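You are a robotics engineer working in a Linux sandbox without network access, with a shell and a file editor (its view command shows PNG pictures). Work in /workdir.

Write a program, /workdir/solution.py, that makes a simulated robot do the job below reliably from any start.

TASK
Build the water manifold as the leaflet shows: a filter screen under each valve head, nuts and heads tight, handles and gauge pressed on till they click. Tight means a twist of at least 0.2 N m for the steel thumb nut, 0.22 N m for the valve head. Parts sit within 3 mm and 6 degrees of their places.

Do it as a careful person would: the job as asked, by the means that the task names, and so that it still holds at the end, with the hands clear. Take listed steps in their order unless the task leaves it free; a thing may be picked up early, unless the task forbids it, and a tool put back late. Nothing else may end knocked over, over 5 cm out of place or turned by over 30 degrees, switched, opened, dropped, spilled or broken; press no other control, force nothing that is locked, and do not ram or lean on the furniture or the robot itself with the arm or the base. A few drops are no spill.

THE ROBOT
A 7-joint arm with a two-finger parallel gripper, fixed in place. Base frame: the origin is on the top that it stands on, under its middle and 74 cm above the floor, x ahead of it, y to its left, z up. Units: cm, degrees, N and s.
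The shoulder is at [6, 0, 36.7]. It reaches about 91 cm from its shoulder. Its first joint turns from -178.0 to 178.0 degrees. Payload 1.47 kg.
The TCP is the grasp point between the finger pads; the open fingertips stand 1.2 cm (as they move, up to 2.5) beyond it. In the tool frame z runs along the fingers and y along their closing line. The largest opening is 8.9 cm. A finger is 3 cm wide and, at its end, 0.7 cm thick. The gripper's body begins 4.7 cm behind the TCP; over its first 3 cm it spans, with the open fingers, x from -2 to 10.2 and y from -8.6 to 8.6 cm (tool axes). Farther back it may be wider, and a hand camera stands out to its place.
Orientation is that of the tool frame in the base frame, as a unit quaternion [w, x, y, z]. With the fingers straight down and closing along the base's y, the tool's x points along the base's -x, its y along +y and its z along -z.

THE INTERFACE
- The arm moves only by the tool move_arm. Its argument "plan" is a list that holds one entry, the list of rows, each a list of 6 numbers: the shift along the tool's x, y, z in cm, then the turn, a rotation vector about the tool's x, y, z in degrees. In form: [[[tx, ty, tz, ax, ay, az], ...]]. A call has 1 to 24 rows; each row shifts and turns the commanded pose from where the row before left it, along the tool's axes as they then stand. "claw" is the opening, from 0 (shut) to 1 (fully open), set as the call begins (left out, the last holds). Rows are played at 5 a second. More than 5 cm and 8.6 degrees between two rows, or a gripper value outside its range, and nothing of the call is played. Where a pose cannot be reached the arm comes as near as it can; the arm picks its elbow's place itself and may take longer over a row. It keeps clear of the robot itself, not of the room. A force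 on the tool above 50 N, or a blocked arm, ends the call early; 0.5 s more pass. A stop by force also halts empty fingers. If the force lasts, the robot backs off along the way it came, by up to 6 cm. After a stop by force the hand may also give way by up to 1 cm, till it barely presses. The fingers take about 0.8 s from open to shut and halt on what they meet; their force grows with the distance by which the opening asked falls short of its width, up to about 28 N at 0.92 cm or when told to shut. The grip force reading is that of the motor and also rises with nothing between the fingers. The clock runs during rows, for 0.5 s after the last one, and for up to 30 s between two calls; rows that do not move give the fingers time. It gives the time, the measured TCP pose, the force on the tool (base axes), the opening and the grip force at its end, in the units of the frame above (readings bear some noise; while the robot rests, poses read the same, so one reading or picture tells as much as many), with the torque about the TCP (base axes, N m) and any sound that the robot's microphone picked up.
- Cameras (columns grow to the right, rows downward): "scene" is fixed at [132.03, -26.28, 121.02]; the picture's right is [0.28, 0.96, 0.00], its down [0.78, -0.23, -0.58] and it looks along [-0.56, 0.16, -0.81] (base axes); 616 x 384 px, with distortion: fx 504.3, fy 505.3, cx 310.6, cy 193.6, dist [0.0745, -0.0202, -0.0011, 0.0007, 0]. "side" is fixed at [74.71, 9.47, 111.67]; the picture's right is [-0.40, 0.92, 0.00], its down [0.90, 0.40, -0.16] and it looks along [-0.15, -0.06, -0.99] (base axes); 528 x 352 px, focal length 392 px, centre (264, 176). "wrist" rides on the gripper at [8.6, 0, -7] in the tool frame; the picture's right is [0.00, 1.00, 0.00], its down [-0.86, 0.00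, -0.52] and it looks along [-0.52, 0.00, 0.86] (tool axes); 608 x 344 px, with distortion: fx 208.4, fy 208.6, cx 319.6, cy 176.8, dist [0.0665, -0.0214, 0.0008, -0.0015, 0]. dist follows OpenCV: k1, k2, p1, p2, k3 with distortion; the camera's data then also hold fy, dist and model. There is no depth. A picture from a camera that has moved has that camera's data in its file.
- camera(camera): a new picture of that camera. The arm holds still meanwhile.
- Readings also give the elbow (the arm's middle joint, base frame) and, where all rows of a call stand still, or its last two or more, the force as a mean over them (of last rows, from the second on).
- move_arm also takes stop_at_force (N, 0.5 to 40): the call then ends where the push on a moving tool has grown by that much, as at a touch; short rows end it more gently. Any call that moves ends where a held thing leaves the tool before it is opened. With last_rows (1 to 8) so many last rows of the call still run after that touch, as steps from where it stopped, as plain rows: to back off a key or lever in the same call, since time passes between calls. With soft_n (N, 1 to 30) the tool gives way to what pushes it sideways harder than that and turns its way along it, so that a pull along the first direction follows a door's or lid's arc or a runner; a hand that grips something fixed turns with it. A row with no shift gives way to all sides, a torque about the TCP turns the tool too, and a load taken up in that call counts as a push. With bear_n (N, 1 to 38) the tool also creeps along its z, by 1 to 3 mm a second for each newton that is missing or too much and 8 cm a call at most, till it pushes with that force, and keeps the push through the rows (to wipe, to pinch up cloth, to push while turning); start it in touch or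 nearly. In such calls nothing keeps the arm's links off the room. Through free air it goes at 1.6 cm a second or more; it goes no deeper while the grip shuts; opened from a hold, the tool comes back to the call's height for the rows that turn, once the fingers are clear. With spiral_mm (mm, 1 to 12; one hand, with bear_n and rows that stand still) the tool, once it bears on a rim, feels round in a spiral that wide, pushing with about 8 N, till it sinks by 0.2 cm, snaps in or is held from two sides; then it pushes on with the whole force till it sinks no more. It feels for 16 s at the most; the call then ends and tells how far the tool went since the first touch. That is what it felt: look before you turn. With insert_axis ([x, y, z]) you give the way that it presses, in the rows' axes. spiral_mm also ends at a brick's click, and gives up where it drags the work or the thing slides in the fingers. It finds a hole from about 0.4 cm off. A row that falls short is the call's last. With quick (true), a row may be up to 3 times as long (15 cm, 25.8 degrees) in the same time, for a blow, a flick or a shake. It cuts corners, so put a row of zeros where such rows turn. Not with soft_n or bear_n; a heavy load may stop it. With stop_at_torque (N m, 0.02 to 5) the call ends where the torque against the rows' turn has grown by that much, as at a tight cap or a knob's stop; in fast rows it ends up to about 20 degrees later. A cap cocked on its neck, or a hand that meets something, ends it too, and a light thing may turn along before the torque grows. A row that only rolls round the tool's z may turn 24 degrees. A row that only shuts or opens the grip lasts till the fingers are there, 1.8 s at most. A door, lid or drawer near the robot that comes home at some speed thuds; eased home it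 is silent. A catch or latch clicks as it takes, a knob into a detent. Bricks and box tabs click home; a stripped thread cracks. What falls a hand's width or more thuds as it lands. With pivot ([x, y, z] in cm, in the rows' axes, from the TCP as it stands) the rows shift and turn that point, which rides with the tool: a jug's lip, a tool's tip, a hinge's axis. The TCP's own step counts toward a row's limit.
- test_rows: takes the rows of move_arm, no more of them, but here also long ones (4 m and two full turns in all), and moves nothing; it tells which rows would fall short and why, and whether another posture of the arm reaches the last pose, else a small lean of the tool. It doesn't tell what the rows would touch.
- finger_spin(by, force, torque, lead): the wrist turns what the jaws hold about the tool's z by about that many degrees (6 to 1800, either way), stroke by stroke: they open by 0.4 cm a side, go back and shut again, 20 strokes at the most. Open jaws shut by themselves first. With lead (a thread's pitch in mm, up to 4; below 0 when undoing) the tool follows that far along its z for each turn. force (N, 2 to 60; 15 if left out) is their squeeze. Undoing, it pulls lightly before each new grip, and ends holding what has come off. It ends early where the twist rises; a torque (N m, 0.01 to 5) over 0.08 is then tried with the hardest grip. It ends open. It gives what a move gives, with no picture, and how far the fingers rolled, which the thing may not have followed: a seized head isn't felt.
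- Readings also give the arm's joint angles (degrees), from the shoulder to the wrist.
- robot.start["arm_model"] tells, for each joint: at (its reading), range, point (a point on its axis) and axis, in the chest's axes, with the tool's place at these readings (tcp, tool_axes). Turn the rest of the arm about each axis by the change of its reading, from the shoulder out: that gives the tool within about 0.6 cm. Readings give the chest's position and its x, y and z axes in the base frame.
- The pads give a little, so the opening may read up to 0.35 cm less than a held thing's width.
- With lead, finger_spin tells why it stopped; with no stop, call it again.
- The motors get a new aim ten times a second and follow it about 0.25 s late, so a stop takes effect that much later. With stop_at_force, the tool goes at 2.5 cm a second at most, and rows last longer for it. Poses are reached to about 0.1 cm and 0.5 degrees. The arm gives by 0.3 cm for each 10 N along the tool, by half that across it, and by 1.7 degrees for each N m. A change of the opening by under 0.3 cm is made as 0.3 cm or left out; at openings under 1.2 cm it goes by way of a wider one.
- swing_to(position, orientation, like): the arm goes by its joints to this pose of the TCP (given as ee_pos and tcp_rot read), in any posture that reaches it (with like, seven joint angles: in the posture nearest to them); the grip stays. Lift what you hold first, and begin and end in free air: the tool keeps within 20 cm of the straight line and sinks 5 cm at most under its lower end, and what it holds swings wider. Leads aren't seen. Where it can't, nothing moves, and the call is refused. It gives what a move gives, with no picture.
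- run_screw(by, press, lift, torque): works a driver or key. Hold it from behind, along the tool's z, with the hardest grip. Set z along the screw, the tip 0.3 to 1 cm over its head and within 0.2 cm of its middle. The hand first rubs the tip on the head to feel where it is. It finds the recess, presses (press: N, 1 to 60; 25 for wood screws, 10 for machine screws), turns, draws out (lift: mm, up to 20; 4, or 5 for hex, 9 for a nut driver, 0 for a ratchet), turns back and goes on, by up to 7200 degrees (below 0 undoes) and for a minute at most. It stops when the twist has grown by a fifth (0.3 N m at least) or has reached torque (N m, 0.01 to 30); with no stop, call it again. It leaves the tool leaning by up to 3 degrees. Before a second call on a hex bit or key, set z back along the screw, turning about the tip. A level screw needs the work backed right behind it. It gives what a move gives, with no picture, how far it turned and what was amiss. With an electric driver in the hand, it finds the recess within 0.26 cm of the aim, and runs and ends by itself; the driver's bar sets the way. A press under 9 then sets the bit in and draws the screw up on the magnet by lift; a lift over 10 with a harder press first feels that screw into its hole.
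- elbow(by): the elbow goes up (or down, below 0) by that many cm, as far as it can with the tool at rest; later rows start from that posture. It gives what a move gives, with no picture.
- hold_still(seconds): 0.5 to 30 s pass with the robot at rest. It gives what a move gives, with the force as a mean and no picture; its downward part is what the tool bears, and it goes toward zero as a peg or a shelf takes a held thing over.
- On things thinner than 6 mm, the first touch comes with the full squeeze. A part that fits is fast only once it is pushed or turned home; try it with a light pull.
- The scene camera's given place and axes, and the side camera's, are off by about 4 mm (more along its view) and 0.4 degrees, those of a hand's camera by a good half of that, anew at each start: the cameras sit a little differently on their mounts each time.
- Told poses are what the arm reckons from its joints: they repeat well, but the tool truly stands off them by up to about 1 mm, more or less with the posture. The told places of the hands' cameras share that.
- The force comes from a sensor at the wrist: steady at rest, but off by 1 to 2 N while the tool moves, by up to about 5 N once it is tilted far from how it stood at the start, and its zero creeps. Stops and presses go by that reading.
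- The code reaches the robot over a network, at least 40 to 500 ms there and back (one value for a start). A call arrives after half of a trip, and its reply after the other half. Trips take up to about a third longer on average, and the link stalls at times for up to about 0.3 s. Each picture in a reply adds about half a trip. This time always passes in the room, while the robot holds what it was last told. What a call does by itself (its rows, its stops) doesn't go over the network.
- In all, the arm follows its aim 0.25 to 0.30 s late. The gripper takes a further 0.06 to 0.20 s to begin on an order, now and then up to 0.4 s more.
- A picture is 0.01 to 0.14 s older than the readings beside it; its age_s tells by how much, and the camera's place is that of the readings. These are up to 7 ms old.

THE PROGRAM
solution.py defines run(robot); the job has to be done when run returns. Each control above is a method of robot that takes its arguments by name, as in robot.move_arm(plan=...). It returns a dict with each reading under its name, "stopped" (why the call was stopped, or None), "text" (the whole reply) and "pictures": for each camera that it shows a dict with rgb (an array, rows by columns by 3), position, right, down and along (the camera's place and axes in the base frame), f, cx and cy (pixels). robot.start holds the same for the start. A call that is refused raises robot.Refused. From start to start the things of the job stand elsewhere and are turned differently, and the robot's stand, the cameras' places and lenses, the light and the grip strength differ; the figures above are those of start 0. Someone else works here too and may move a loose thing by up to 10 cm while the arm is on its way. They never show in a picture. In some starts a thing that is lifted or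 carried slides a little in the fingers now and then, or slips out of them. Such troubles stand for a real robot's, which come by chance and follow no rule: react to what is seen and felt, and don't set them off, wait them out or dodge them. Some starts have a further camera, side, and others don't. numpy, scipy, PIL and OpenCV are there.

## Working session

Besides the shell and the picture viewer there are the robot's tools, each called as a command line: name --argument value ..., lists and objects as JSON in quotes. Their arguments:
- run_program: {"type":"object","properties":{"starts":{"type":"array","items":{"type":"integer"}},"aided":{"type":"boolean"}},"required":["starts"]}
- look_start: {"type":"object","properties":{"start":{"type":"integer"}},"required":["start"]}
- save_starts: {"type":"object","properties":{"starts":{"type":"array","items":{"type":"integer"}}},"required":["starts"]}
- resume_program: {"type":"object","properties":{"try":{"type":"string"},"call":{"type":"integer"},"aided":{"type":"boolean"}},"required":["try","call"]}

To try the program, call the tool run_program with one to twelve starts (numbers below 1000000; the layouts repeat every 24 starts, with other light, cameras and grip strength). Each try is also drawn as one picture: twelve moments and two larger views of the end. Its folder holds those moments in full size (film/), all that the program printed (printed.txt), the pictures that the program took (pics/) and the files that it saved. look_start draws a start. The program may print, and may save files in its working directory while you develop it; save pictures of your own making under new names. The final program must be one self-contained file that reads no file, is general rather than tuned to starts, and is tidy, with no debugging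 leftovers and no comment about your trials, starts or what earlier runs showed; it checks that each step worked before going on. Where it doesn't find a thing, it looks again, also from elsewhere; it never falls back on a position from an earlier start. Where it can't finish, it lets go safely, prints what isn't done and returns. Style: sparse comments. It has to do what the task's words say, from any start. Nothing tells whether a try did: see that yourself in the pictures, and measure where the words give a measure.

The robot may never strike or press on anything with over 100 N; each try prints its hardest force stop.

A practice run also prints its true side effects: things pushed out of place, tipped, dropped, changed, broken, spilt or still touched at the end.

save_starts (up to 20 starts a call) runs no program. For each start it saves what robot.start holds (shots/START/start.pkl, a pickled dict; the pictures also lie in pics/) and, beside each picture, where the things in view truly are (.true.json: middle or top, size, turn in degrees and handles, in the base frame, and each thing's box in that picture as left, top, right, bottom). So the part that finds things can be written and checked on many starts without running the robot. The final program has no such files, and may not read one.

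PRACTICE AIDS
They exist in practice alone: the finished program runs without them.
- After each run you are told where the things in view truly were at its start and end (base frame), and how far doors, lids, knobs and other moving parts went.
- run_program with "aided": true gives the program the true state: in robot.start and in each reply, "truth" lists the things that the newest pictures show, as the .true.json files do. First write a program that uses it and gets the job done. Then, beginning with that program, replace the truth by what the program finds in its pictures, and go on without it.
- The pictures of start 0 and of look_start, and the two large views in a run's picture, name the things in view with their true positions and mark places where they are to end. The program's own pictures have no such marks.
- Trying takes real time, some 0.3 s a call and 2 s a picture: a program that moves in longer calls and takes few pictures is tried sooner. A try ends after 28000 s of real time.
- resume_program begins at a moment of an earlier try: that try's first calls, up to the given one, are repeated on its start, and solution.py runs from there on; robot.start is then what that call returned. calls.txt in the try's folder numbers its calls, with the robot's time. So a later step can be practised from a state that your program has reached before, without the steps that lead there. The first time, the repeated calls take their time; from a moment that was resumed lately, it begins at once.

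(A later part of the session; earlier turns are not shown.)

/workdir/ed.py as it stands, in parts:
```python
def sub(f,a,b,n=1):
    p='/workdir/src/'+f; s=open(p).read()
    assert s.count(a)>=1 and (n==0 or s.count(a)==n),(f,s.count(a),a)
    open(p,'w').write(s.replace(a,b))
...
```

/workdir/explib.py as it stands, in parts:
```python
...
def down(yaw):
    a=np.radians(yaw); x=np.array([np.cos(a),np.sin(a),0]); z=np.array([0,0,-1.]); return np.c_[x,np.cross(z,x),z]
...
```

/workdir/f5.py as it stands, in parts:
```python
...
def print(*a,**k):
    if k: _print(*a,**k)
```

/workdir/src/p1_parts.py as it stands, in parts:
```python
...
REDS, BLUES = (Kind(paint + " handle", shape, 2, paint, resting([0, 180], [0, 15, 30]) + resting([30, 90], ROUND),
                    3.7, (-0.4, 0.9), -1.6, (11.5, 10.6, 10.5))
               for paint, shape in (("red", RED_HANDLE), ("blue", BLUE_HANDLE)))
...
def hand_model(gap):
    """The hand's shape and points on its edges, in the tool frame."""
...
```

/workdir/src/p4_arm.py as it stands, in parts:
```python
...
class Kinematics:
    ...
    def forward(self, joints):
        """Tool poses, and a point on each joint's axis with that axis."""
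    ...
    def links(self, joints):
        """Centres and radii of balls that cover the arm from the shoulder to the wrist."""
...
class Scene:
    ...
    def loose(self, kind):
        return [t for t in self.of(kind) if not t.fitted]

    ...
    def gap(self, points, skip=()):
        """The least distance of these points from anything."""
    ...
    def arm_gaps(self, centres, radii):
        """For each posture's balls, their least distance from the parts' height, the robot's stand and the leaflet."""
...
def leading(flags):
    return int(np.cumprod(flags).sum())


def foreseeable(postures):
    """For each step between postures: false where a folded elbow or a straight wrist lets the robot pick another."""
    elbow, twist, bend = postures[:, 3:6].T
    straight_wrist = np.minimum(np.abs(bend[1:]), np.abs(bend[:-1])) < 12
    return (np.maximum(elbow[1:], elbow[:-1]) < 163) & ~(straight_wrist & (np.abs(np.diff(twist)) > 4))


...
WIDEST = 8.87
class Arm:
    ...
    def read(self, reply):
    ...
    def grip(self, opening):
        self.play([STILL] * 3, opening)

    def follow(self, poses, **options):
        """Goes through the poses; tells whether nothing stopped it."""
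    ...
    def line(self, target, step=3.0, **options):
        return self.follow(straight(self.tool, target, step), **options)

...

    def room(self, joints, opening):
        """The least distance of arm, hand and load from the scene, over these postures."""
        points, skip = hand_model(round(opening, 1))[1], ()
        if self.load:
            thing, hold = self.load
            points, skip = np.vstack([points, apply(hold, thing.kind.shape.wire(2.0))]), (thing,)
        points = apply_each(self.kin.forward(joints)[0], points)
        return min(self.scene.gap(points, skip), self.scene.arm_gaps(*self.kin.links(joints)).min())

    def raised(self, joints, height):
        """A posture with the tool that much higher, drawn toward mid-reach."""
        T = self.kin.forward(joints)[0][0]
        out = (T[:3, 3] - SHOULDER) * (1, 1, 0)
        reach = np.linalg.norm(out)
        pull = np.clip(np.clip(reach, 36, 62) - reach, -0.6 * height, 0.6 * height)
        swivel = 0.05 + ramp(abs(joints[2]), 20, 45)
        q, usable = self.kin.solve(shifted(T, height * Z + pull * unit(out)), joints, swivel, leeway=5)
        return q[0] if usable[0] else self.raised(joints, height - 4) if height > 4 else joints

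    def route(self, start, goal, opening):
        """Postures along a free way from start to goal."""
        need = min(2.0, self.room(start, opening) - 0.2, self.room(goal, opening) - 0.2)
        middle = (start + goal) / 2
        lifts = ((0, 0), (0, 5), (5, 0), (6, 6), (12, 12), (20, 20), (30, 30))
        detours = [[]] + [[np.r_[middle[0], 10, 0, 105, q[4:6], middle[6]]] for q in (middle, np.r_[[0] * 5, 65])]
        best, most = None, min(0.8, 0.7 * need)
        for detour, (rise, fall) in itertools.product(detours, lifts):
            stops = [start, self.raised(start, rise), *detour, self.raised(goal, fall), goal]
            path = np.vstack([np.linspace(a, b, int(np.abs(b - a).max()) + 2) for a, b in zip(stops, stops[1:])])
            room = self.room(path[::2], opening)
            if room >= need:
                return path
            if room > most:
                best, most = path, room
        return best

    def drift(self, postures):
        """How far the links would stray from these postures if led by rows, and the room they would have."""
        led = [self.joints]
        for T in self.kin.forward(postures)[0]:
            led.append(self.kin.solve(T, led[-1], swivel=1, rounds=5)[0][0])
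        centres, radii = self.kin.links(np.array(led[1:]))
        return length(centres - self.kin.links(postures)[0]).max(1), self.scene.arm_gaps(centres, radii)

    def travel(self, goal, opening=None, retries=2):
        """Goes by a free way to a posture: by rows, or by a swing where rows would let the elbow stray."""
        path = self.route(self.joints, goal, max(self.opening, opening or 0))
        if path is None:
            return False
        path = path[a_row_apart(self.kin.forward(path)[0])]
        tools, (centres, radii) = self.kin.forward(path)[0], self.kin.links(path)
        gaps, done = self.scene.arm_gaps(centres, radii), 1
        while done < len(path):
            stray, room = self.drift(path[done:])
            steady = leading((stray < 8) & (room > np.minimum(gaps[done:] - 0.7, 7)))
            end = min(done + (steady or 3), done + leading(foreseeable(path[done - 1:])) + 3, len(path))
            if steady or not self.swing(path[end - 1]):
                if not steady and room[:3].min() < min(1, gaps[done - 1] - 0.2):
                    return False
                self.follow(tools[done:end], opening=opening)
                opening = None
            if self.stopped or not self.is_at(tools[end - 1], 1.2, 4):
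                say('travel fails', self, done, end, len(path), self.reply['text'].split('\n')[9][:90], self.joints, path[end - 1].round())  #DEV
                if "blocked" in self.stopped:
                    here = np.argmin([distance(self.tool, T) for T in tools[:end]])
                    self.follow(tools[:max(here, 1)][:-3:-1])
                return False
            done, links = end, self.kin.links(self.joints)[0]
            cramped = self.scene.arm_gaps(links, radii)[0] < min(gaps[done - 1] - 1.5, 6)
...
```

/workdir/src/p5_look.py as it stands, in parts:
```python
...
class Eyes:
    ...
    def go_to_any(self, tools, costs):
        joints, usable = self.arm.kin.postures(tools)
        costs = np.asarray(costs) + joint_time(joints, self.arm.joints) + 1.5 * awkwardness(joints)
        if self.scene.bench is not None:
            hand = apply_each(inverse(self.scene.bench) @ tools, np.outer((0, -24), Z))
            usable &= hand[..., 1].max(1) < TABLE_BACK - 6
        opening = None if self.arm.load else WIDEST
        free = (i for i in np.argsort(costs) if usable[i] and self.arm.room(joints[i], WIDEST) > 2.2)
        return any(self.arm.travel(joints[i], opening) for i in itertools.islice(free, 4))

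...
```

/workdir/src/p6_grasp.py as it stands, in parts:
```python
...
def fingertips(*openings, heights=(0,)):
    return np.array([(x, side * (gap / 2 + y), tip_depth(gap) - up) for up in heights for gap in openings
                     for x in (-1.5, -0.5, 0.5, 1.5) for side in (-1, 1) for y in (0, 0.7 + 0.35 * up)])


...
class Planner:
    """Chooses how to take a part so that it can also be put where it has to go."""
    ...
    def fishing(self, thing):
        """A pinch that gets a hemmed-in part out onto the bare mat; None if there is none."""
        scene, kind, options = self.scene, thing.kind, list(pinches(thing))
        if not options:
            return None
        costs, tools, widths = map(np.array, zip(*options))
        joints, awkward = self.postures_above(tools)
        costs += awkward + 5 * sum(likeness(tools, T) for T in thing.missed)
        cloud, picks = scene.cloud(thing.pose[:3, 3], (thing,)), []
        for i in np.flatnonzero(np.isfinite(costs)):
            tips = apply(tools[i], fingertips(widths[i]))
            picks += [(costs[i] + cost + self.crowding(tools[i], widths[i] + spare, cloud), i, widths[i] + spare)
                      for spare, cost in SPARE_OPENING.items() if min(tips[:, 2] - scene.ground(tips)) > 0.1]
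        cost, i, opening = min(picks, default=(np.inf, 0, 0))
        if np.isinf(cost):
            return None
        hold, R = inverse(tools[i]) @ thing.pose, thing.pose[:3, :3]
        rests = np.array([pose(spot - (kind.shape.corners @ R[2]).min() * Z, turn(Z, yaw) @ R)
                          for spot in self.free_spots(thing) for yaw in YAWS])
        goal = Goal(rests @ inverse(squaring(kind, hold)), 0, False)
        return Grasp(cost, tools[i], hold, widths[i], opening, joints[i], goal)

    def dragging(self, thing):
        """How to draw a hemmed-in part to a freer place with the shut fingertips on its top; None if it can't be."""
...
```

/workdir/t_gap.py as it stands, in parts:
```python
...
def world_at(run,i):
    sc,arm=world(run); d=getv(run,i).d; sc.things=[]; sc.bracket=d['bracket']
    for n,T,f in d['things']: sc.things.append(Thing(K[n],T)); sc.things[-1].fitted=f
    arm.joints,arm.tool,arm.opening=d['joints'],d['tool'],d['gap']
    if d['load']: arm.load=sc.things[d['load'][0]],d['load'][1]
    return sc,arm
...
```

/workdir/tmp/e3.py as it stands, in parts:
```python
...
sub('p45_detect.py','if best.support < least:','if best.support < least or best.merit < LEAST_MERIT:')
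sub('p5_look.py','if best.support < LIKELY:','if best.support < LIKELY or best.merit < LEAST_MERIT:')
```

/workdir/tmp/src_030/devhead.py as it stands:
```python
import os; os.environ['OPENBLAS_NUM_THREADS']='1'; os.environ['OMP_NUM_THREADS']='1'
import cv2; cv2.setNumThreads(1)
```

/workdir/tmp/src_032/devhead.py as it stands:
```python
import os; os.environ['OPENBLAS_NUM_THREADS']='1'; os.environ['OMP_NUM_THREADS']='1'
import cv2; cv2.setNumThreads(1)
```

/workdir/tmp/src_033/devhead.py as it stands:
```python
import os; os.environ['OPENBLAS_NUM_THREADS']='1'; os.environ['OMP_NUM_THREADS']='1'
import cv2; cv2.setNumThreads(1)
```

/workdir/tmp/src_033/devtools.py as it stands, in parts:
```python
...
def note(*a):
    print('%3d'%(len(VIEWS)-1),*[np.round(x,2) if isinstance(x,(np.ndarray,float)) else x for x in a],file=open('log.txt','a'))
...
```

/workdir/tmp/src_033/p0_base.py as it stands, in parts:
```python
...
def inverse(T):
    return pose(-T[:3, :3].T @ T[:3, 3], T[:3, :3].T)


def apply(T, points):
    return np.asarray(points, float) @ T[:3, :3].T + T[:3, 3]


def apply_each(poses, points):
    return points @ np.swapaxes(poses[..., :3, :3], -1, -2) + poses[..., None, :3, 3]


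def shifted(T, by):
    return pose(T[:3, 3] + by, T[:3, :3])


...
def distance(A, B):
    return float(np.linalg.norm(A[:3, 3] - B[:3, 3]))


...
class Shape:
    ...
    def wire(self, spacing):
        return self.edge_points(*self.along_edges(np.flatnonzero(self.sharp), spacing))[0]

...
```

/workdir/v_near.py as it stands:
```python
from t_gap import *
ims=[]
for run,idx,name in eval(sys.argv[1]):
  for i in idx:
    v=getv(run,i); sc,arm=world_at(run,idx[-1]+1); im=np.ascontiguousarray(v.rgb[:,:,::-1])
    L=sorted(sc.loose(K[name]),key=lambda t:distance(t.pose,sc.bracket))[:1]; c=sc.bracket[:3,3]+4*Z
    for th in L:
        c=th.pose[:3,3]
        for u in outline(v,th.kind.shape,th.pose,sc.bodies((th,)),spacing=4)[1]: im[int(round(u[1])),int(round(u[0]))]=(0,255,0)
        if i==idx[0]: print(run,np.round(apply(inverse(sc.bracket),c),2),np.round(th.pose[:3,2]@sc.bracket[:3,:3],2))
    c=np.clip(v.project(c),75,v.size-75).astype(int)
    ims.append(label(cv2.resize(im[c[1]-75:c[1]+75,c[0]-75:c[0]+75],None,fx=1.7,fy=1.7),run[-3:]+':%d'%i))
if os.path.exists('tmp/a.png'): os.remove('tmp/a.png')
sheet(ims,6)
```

```bash
cd /workdir; cat > t_hit.py <<'EOF'
from t_gap import *
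np.set_printoptions(precision=2)
run='036_start211'; sc,arm=world_at(run,236); th=min(sc.loose(BLUES),key=lambda t:distance(t.pose,sc.bracket)); P=Planner(arm,sc)
q,tool,shift=P.dragging(th)
new='openings' in open('src/p4_arm.py').read()
path=arm.route(arm.joints,q,(WIDEST,0) if new else WIDEST); T=arm.kin.forward(path)[0]
for o in (WIDEST,0):
    g=np.array([sc.gap(apply(t,hand_model(o)[1])) for t in T]); print(o,'least',g.min().round(2),'at',apply(inverse(sc.bracket),T[g.argmin(),:3,3]),'end',g[-1].round(2))
EOF
python t_hit.py; cat > tmp/e.py <<'EOF'
from ed import *
between('p4_arm.py','    def room(self, joints, opening):','    def raised(','''    def hand_room(self, joints, openings):
        """The least distance of hand and load from the scene, over these postures and openings."""
        points, skip = [hand_model(gap)[1] for gap in {round(opening, 1) for opening in openings}], ()
        if self.load:
            thing, hold = self.load
            points, skip = points + [apply(hold, thing.kind.shape.wire(2.0))], (thing,)
        return self.scene.gap(apply_each(self.kin.forward(joints)[0], np.vstack(points)), skip)

    def room(self, joints, openings):
        return min(self.hand_room(joints, openings), self.scene.arm_gaps(*self.kin.links(joints)).min())

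''')
between('p4_arm.py','    def route(self, start, goal, opening):','    def drift(','''    def route(self, start, goal, openings):
        """Postures along a free way from start to goal; a cramped place is left and entered from above."""
        ends = [[self.room(q, openings) for q in (end, self.raised(end, 6))] for end in (start, goal)]
        need, need_between = (min(2.0, min(rooms) - 0.2) for rooms in (np.array(ends)[:, 0], np.max(ends, 1)))
        middle = (start + goal) / 2
        lifts = ((0, 0), (0, 6), (6, 0), (6, 6), (12, 12), (20, 20), (30, 30))
        detours = [[]] + [[np.r_[middle[0], 10, 0, 105, q[4:6], middle[6]]] for q in (middle, np.r_[[0] * 5, 65])]
        best, most = None, 0
        for detour, (rise, fall) in itertools.product(detours, lifts):
            stops = [start, self.raised(start, rise), *detour, self.raised(goal, fall), goal]
            up, *across, down = [np.linspace(a, b, int(np.abs(b - a).max()) + 2) for a, b in zip(stops, stops[1:])]
            between = self.room(np.vstack(across)[::2], openings)
            room = min(between, self.room(np.vstack([up[::2], down[::-2]]), openings))
            if room >= need and between >= need_between:
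                return np.vstack([up, *across, down])
            if room > min(0.8, need, 0.7 * need) and (best is None or room + between > most):
                best, most = np.vstack([up, *across, down]), room + between
        return best

''')
sub('p4_arm.py','''        path = self.route(self.joints, goal, max(self.opening, opening or 0))
''','''        openings = (self.opening, self.opening if opening is None else opening)
        if self.hand_room(goal, openings) < min(2, self.hand_room(goal, openings[1:]) - 0.2):
            if self.hand_room(self.joints, np.linspace(*openings, 5)) > 0.5:
                self.grip(opening)
                openings = openings[1:]
        path = self.route(self.joints, goal, openings)
''')
sub('p4_arm.py','''        gaps, done = self.scene.arm_gaps(centres, radii), 1
''','''        gaps, done = self.scene.arm_gaps(centres, radii), 1
        close = np.array([self.hand_room(np.linspace(a, b, 5), openings) < 1.3 for a, b in zip(path, path[1:])])
''')
sub('p4_arm.py','''            end = min(done + (steady or 3), done + leading(foreseeable(path[done - 1:])) + 3, len(path))
''','''            alike = leading(close[done - 1:] == close[done - 1])
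            end = done + min(steady or 3, leading(foreseeable(path[done - 1:])) + 3, alike)
''')
sub('p4_arm.py','''                self.follow(tools[done:end], opening=opening)
''','''                if close[done - 1]: note('     guarded', done, end, len(path))  #DEV
                self.follow(tools[done:end], opening=opening, **({"stop_at_force": 12} if close[done - 1] else {}))
''')
sub('p4_arm.py','''or by a swing where rows would let the elbow stray."""''','''gently near things, or by a swing where the elbow would stray."""''')
sub('p5_look.py','self.arm.room(joints[i], WIDEST)','self.arm.room(joints[i], [WIDEST])')
EOF
./py.sh tmp/e.py; python t_hit.py; grep -n "\.room(\|\.route(" src/*.py | cut -c1-120; grep -n "def travel" -A40 src/p4_arm.py | cut -c1-130
```

```text
8.87 least 1.13 at [ 4.91  0.01 10.96] end 1.13
0 least -0.51 at [ 5.51 -5.12 13.65] end 1.01
8.87 least 1.13 at [ 4.91  0.01 10.96] end 1.13
0 least -0.49 at [ 5.55 -5.2  13.63] end 1.01
src/p4_arm.py:320:        ends = [[self.room(q, openings) for q in (end, self.raised(end, 6))] for end in (start, goal)]
src/p4_arm.py:329:            between = self.room(np.vstack(across)[::2], openings)
src/p4_arm.py:330:            room = min(between, self.room(np.vstack([up[::2], down[::-2]]), openings))
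src/p4_arm.py:352:        path = self.route(self.joints, goal, openings)
src/p5_look.py:50:        free = (i for i in np.argsort(costs) if usable[i] and self.arm.room(joints[i], [WIDEST]) > 2.2
345:    def travel(self, goal, opening=None, retries=2):
346-        """Goes by a free way to a posture: by rows, gently near things, or by a swing where the elbow would stray."""
347-        openings = (self.opening, self.opening if opening is None else opening)
348-        if self.hand_room(goal, openings) < min(2, self.hand_room(goal, openings[1:]) - 0.2):
349-            if self.hand_room(self.joints, np.linspace(*openings, 5)) > 0.5:
350-                self.grip(opening)
351-                openings = openings[1:]
352-        path = self.route(self.joints, goal, openings)
353-        if path is None:
354-            return False
355-        path = path[a_row_apart(self.kin.forward(path)[0])]
356-        tools, (centres, radii) = self.kin.forward(path)[0], self.kin.links(path)
357-        gaps, done = self.scene.arm_gaps(centres, radii), 1
358-        close = np.array([self.hand_room(np.linspace(a, b, 5), openings) < 1.3 for a, b in zip(path, path[1:])])
359-        while done < len(path):
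360-            stray, room = self.drift(path[done:])
361-            steady = leading((stray < 8) & (room > np.minimum(gaps[done:] - 0.7, 7)))
362-            alike = leading(close[done - 1:] == close[done - 1])
363-            end = done + min(steady or 3, leading(foreseeable(path[done - 1:])) + 3, alike)
364-            if steady or not self.swing(path[end - 1]):
365-                if not steady and room[:3].min() < min(1, gaps[done - 1] - 0.2):
366-                    return False
367-                if close[done - 1]: note('     guarded', done, end, len(path))  #DEV
368-                self.follow(tools[done:end], opening=opening, **({"stop_at_force": 12} if close[done - 1] else {}))
369-                opening = None
370-            if self.stopped or not self.is_at(tools[end - 1], 1.2, 4):
371-                say('travel fails', self, done, end, len(path), self.reply['text'].split('\n')[9][:90], self.joints, path[end 
372-                if "blocked" in self.stopped:
373-                    here = np.argmin([distance(self.tool, T) for T in tools[:end]])
374-                    self.follow(tools[:max(here, 1)][:-3:-1])
375-                return False
376-            done, links = end, self.kin.links(self.joints)[0]
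377-            cramped = self.scene.arm_gaps(links, radii)[0] < min(gaps[done - 1] - 1.5, 6)
378-            if cramped or done < len(path) and length(links - centres[done - 1]).max() > 11:
379-                say('rerouting', self, done, len(path), cramped, self.joints, path[done - 1].round())  #DEV
380-                return retries > 0 and self.travel(goal, opening, retries - 1)
381-        if opening is not None and abs(opening - self.opening) > 0.3:
382-            self.grip(opening)
383-        return True
```

```bash
cd /workdir; cat >> t_hit.py <<'EOF'
print(new,len(path),[round(arm.room(x,(WIDEST,0)),2) for x in (arm.joints,q,arm.raised(q,6),path,path[::2],path[1::2])])
print(np.c_[apply(inverse(sc.bracket),T[:,:3,3]),g][max(0,g.argmin()-4):g.argmin()+5])
print(arm.load, apply(inverse(sc.bracket),T[0,:3,3]), apply(inverse(sc.bracket),arm.kin.forward(arm.raised(q,6))[0][0,:3,3]))
EOF
python t_hit.py
```

```text
8.87 least 1.13 at [ 4.91  0.01 10.96] end 1.13
0 least -0.49 at [ 5.55 -5.2  13.63] end 1.01
True 113 [np.float64(-0.49), np.float64(1.01), np.float64(3.09), np.float64(-0.49), np.float64(-0.49), np.float64(0.19)]
[[ 5.55 -5.2  13.63 -0.49]
 [ 5.53 -5.24 14.37  0.19]
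 [ 5.52 -5.27 15.12  0.89]
 [ 5.51 -5.29 15.87  1.64]
 [ 5.51 -5.29 16.62  2.39]]
None [ 5.55 -5.2  13.63] [ 4.91  0.01 16.96]
```

```bash
cd /workdir; cat > tmp/e.py <<'EOF'
from ed import *
between('p4_arm.py','        openings = (self.opening, self.opening if','        path = self.route(self.joints, goal, openings)','''        openings = np.linspace(self.opening, self.opening if opening is None else opening, 3)
        if np.ptp(openings) > 0.3 and self.hand_room(np.array([self.joints, goal]), openings) < 1.8:
            return self.grip_clear(opening) and self.travel(goal, None, retries)
''')
sub('p4_arm.py','''    def travel(self, goal''','''    def grip_clear(self, opening):
        """Sets the opening, having risen till the fingers have room to move; tells whether they had."""
        for _ in range(5):
            if self.hand_room(self.joints, np.linspace(self.opening, opening, 7)) > 1.2:
                self.grip(opening)
                return True
            note('     rising to grip')  #DEV
            self.line(shifted(self.tool, 3 * Z), stop_at_force=12)
        return False

    def travel(self, goal''')
sub('p6_grasp.py','tips = apply(tools[i], fingertips(widths[i]))','tips = apply(tools[i], fingertips(widths[i], 1.8))')
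EOF
./py.sh tmp/e.py; cat > t_hit.py <<'EOF'
from t_gap import *
sc,arm=world_at('036_start211',236)
print('sweep room where the 108 N came:',round(arm.hand_room(arm.joints,np.linspace(8.87,0,7)),2))
EOF
python t_hit.py; grep -n "\.grip(" src/p*.py | cut -c1-110
H="'valve head'"; python v_near.py "[('036_start200',[193,194],$H),('036_start204',[143,144],$H),('036_start207',[81,82],$H),('036_start207',[148,149],$H),('036_start211',[241,242],'blue handle'),('036_start213',[280,281],'blue handle')]"; grep -h -B3 dragged runs/036_start20[47]/log.txt | grep -v inspect | sed 's/  */ /g; s/ t [0-9.]* B/ B/; s/ gap.*//' | grep -v "^--" | cut -c1-110
```

```text
sweep room where the 108 N came: -0.5
src/p4_arm.py:349:                self.grip(opening)
src/p4_arm.py:390:            self.grip(opening)
src/p7_job.py:63:        arm.grip(0)
src/p7_job.py:66:            arm.grip(grasp.opening)
src/p7_job.py:101:        arm.grip(max(thing.kind.width, arm.opening) + 1.4)
src/p7_job.py:113:        arm.grip(kind.width + 3)
src/p7_job.py:210:            arm.grip(kind.width + 1.4)
src/p7_job.py:215:            arm.grip(kind.width + 1.4)
036_start200 [-2.2 -0.   3.2] [ 0.2  1.  -0. ]
036_start204 [-7.3 -0.8  3.3] [-0.7 -0.7 -0.1]
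036_start207 [-7.8 -0.6  3.3] [-0.6 -0.8 -0. ]
036_start207 [-7.2 -0.8  3.4] [-0.6 -0.8 -0. ]
036_start211 [5.4 1.2 2.6] [0. 0. 1.]
036_start213 [-7.  -1.   2.6] [0. 0. 1.]
 65 traced valve head 0.12 0.34 [-7.87 -0.84 3.16] [-0.88 0.3 -0.37]
 65 lower -0.18 [0.01 0.04] B [-6.8 0.29 7.8 ] F [-0.6, 0.8, 0.4]
 65 dragged [0.93 0.36 0. ] B [-5.84 0.68 7.36] F [-0.2, 0.9, 0.1]
 67 traced valve head 0.16 0.41 [-7.75 -1.07 3.11] [-0.92 -0.21 -0.34]
 67 lower -0.17 [-0.03 -0.11] B [-6.88 0.27 7.8 ] F [-0.4, 0.6, 0.6]
 67 dragged [0.93 0.36 0. ] B [-5.95 0.57 7.4 ] F [-0.4, 0.7, 0.2]
 69 traced valve head 0.16 0.38 [-7.67 -1.12 3.16] [-0.9 0.27 -0.33]
 69 lower -0.27 [-0.02 0.05] B [-6.55 0.17 7.77] F [-0.6, 1.0, 0.0]
 69 dragged [0.63 0.78 0. ] B [-6.01 0.91 7.39] F [-0.5, 0.8, 3.3]
129 traced valve head 0.23 0.52 [-7.66 -1.08 3.13] [-0.81 -0.47 -0.35]
129 lower -0.24 [-0.01 0.1 ] B [-6.54 0.17 7.79] F [-0.4, 0.7, 0.3]
129 dragged [0.99 0.11 0. ] B [-5.59 0.27 7.46] F [0.5, 0.7, 1.6]
138 traced valve head 0.22 0.47 [-7.49 -1.05 3.25] [-0.85 -0.44 -0.29]
138 lower -0.21 [0.06 0.02] B [-6.35 -0.34 7.63] F [-0.6, 0.9, 0.6]
138 dragged [0.4 0.91 0. ] B [-5.96 0.53 7.31] F [1.0, 1.8, 2.0]
188 traced red handle 0.19 0.51 [-7.44 -1.28 5.6 ] [-0.39 -0.07 0.92]
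188 lower 0.02 [ 0.02 -0.08] B [-6.91 -0.35 9.5 ] F [-0.5, 0.5, -0.2]
188 dragged [5.97 0.64 0. ] B [-0.94 0.27 6.42] F [-0.5, 0.7, -0.2]
195 traced red handle 0.18 0.46 [-6.91 -1.36 5.58] [-0.5 0. 0.87]
195 lower -0.06 [ 0.02 -0.02] B [-6.7 -0.45 9.54] F [-0.5, 0.6, 0.0]
195 dragged [4.66 1.8 0. ] B [-2.07 1.37 7.03] F [-0.5, 1.0, -0.2]
127 traced valve head 0.16 0.44 [-7.86 -0.46 3.28] [-0.96 0.27 -0.04]
127 lower -0.26 [-0. 0.] B [-6.3 -0.57 7.24] F [0.6, 0.2, 0.0]
127 dragged [ 0.96 -0.3 0. ] B [-5.55 -0.98 7.29] F [1.7, -0.7, 4.7]
129 traced valve head 0.19 0.41 [-7.79 -0.41 3.45] [-0.92 -0.39 -0.02]
129 lower -0.36 [ 0.04 -0.05] B [-6.67 -0.39 7.27] F [0.9, 0.1, -0.3]
129 dragged [ 0.96 -0.3 0. ] B [-5.94 -0.81 7.37] F [1.7, -1.0, 5.0]
131 traced valve head 0.2 0.48 [-7.79 -0.37 3.32] [-0.91 -0.41 -0.01]
131 lower -0.28 [0.03 0.02] B [-6.19 0.25 7.25] F [0.7, 0.3, -0.2]
131 dragged [ 0.85 -0.53 0. ] B [-5.55 -0.3 7.35] F [-1.1, -0.9, 5.6]
145 traced valve head 0.21 0.47 [-7.63 -0.58 3.39] [-0.93 -0.38 -0.02]
145 lower -0.34 [0. 0.01] B [-6.85 0.48 7.26] F [0.5, 0.5, -0.1]
145 dragged [ 0.96 -0.3 0. ] B [-6.06 0.2 7.25] F [-0.8, -1.4, 4.7]
185 traced blue handle 0.26 0.53 [ 5.03 -1.21 2.61] [0. 0. 1.]
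185 lower -0.03 [-0.01 -0.08] B [ 5.71 -0.43 5.93] F [0.4, -0.1, 0.0]
185 dragged [-3.82 1.18 0. ] B [1.93 0.68 5.92] F [0.7, 2.4, 5.4]
```

View /workdir/tmp/a.png

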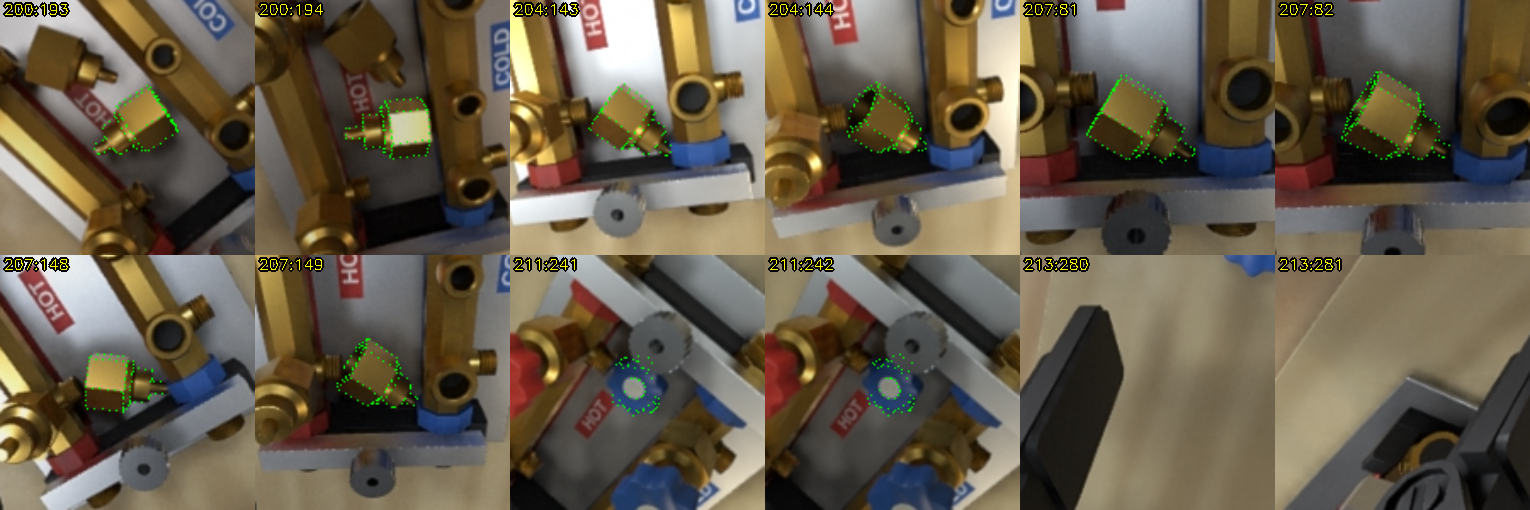

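```bash
cd /workdir && wc -l src/*.py && cat mk.sh final.sh
```

```text
     2 src/devhead.py
    47 src/devtools.py
   298 src/p0_base.py
   136 src/p1_parts.py
    99 src/p2_fit.py
   112 src/p3_find.py
   217 src/p45_detect.py
    82 src/p46_fallen.py
   391 src/p4_arm.py
   335 src/p5_look.py
   301 src/p6_grasp.py
   359 src/p7_job.py
  2379 total
#!/bin/sh
# dev build: mk.sh [extra files]
cd /workdir; cat src/devhead.py src/p*.py src/devtools.py "$@" > solution.py; python -m py_compile solution.py
#!/bin/sh
# final build
cd /workdir; cat src/p*.py | grep -v '#DEV$' > solution.py; python -m py_compile solution.py; awk 'length>120{print FILENAME": "FNR": "length}' solution.py; wc solution.py
```

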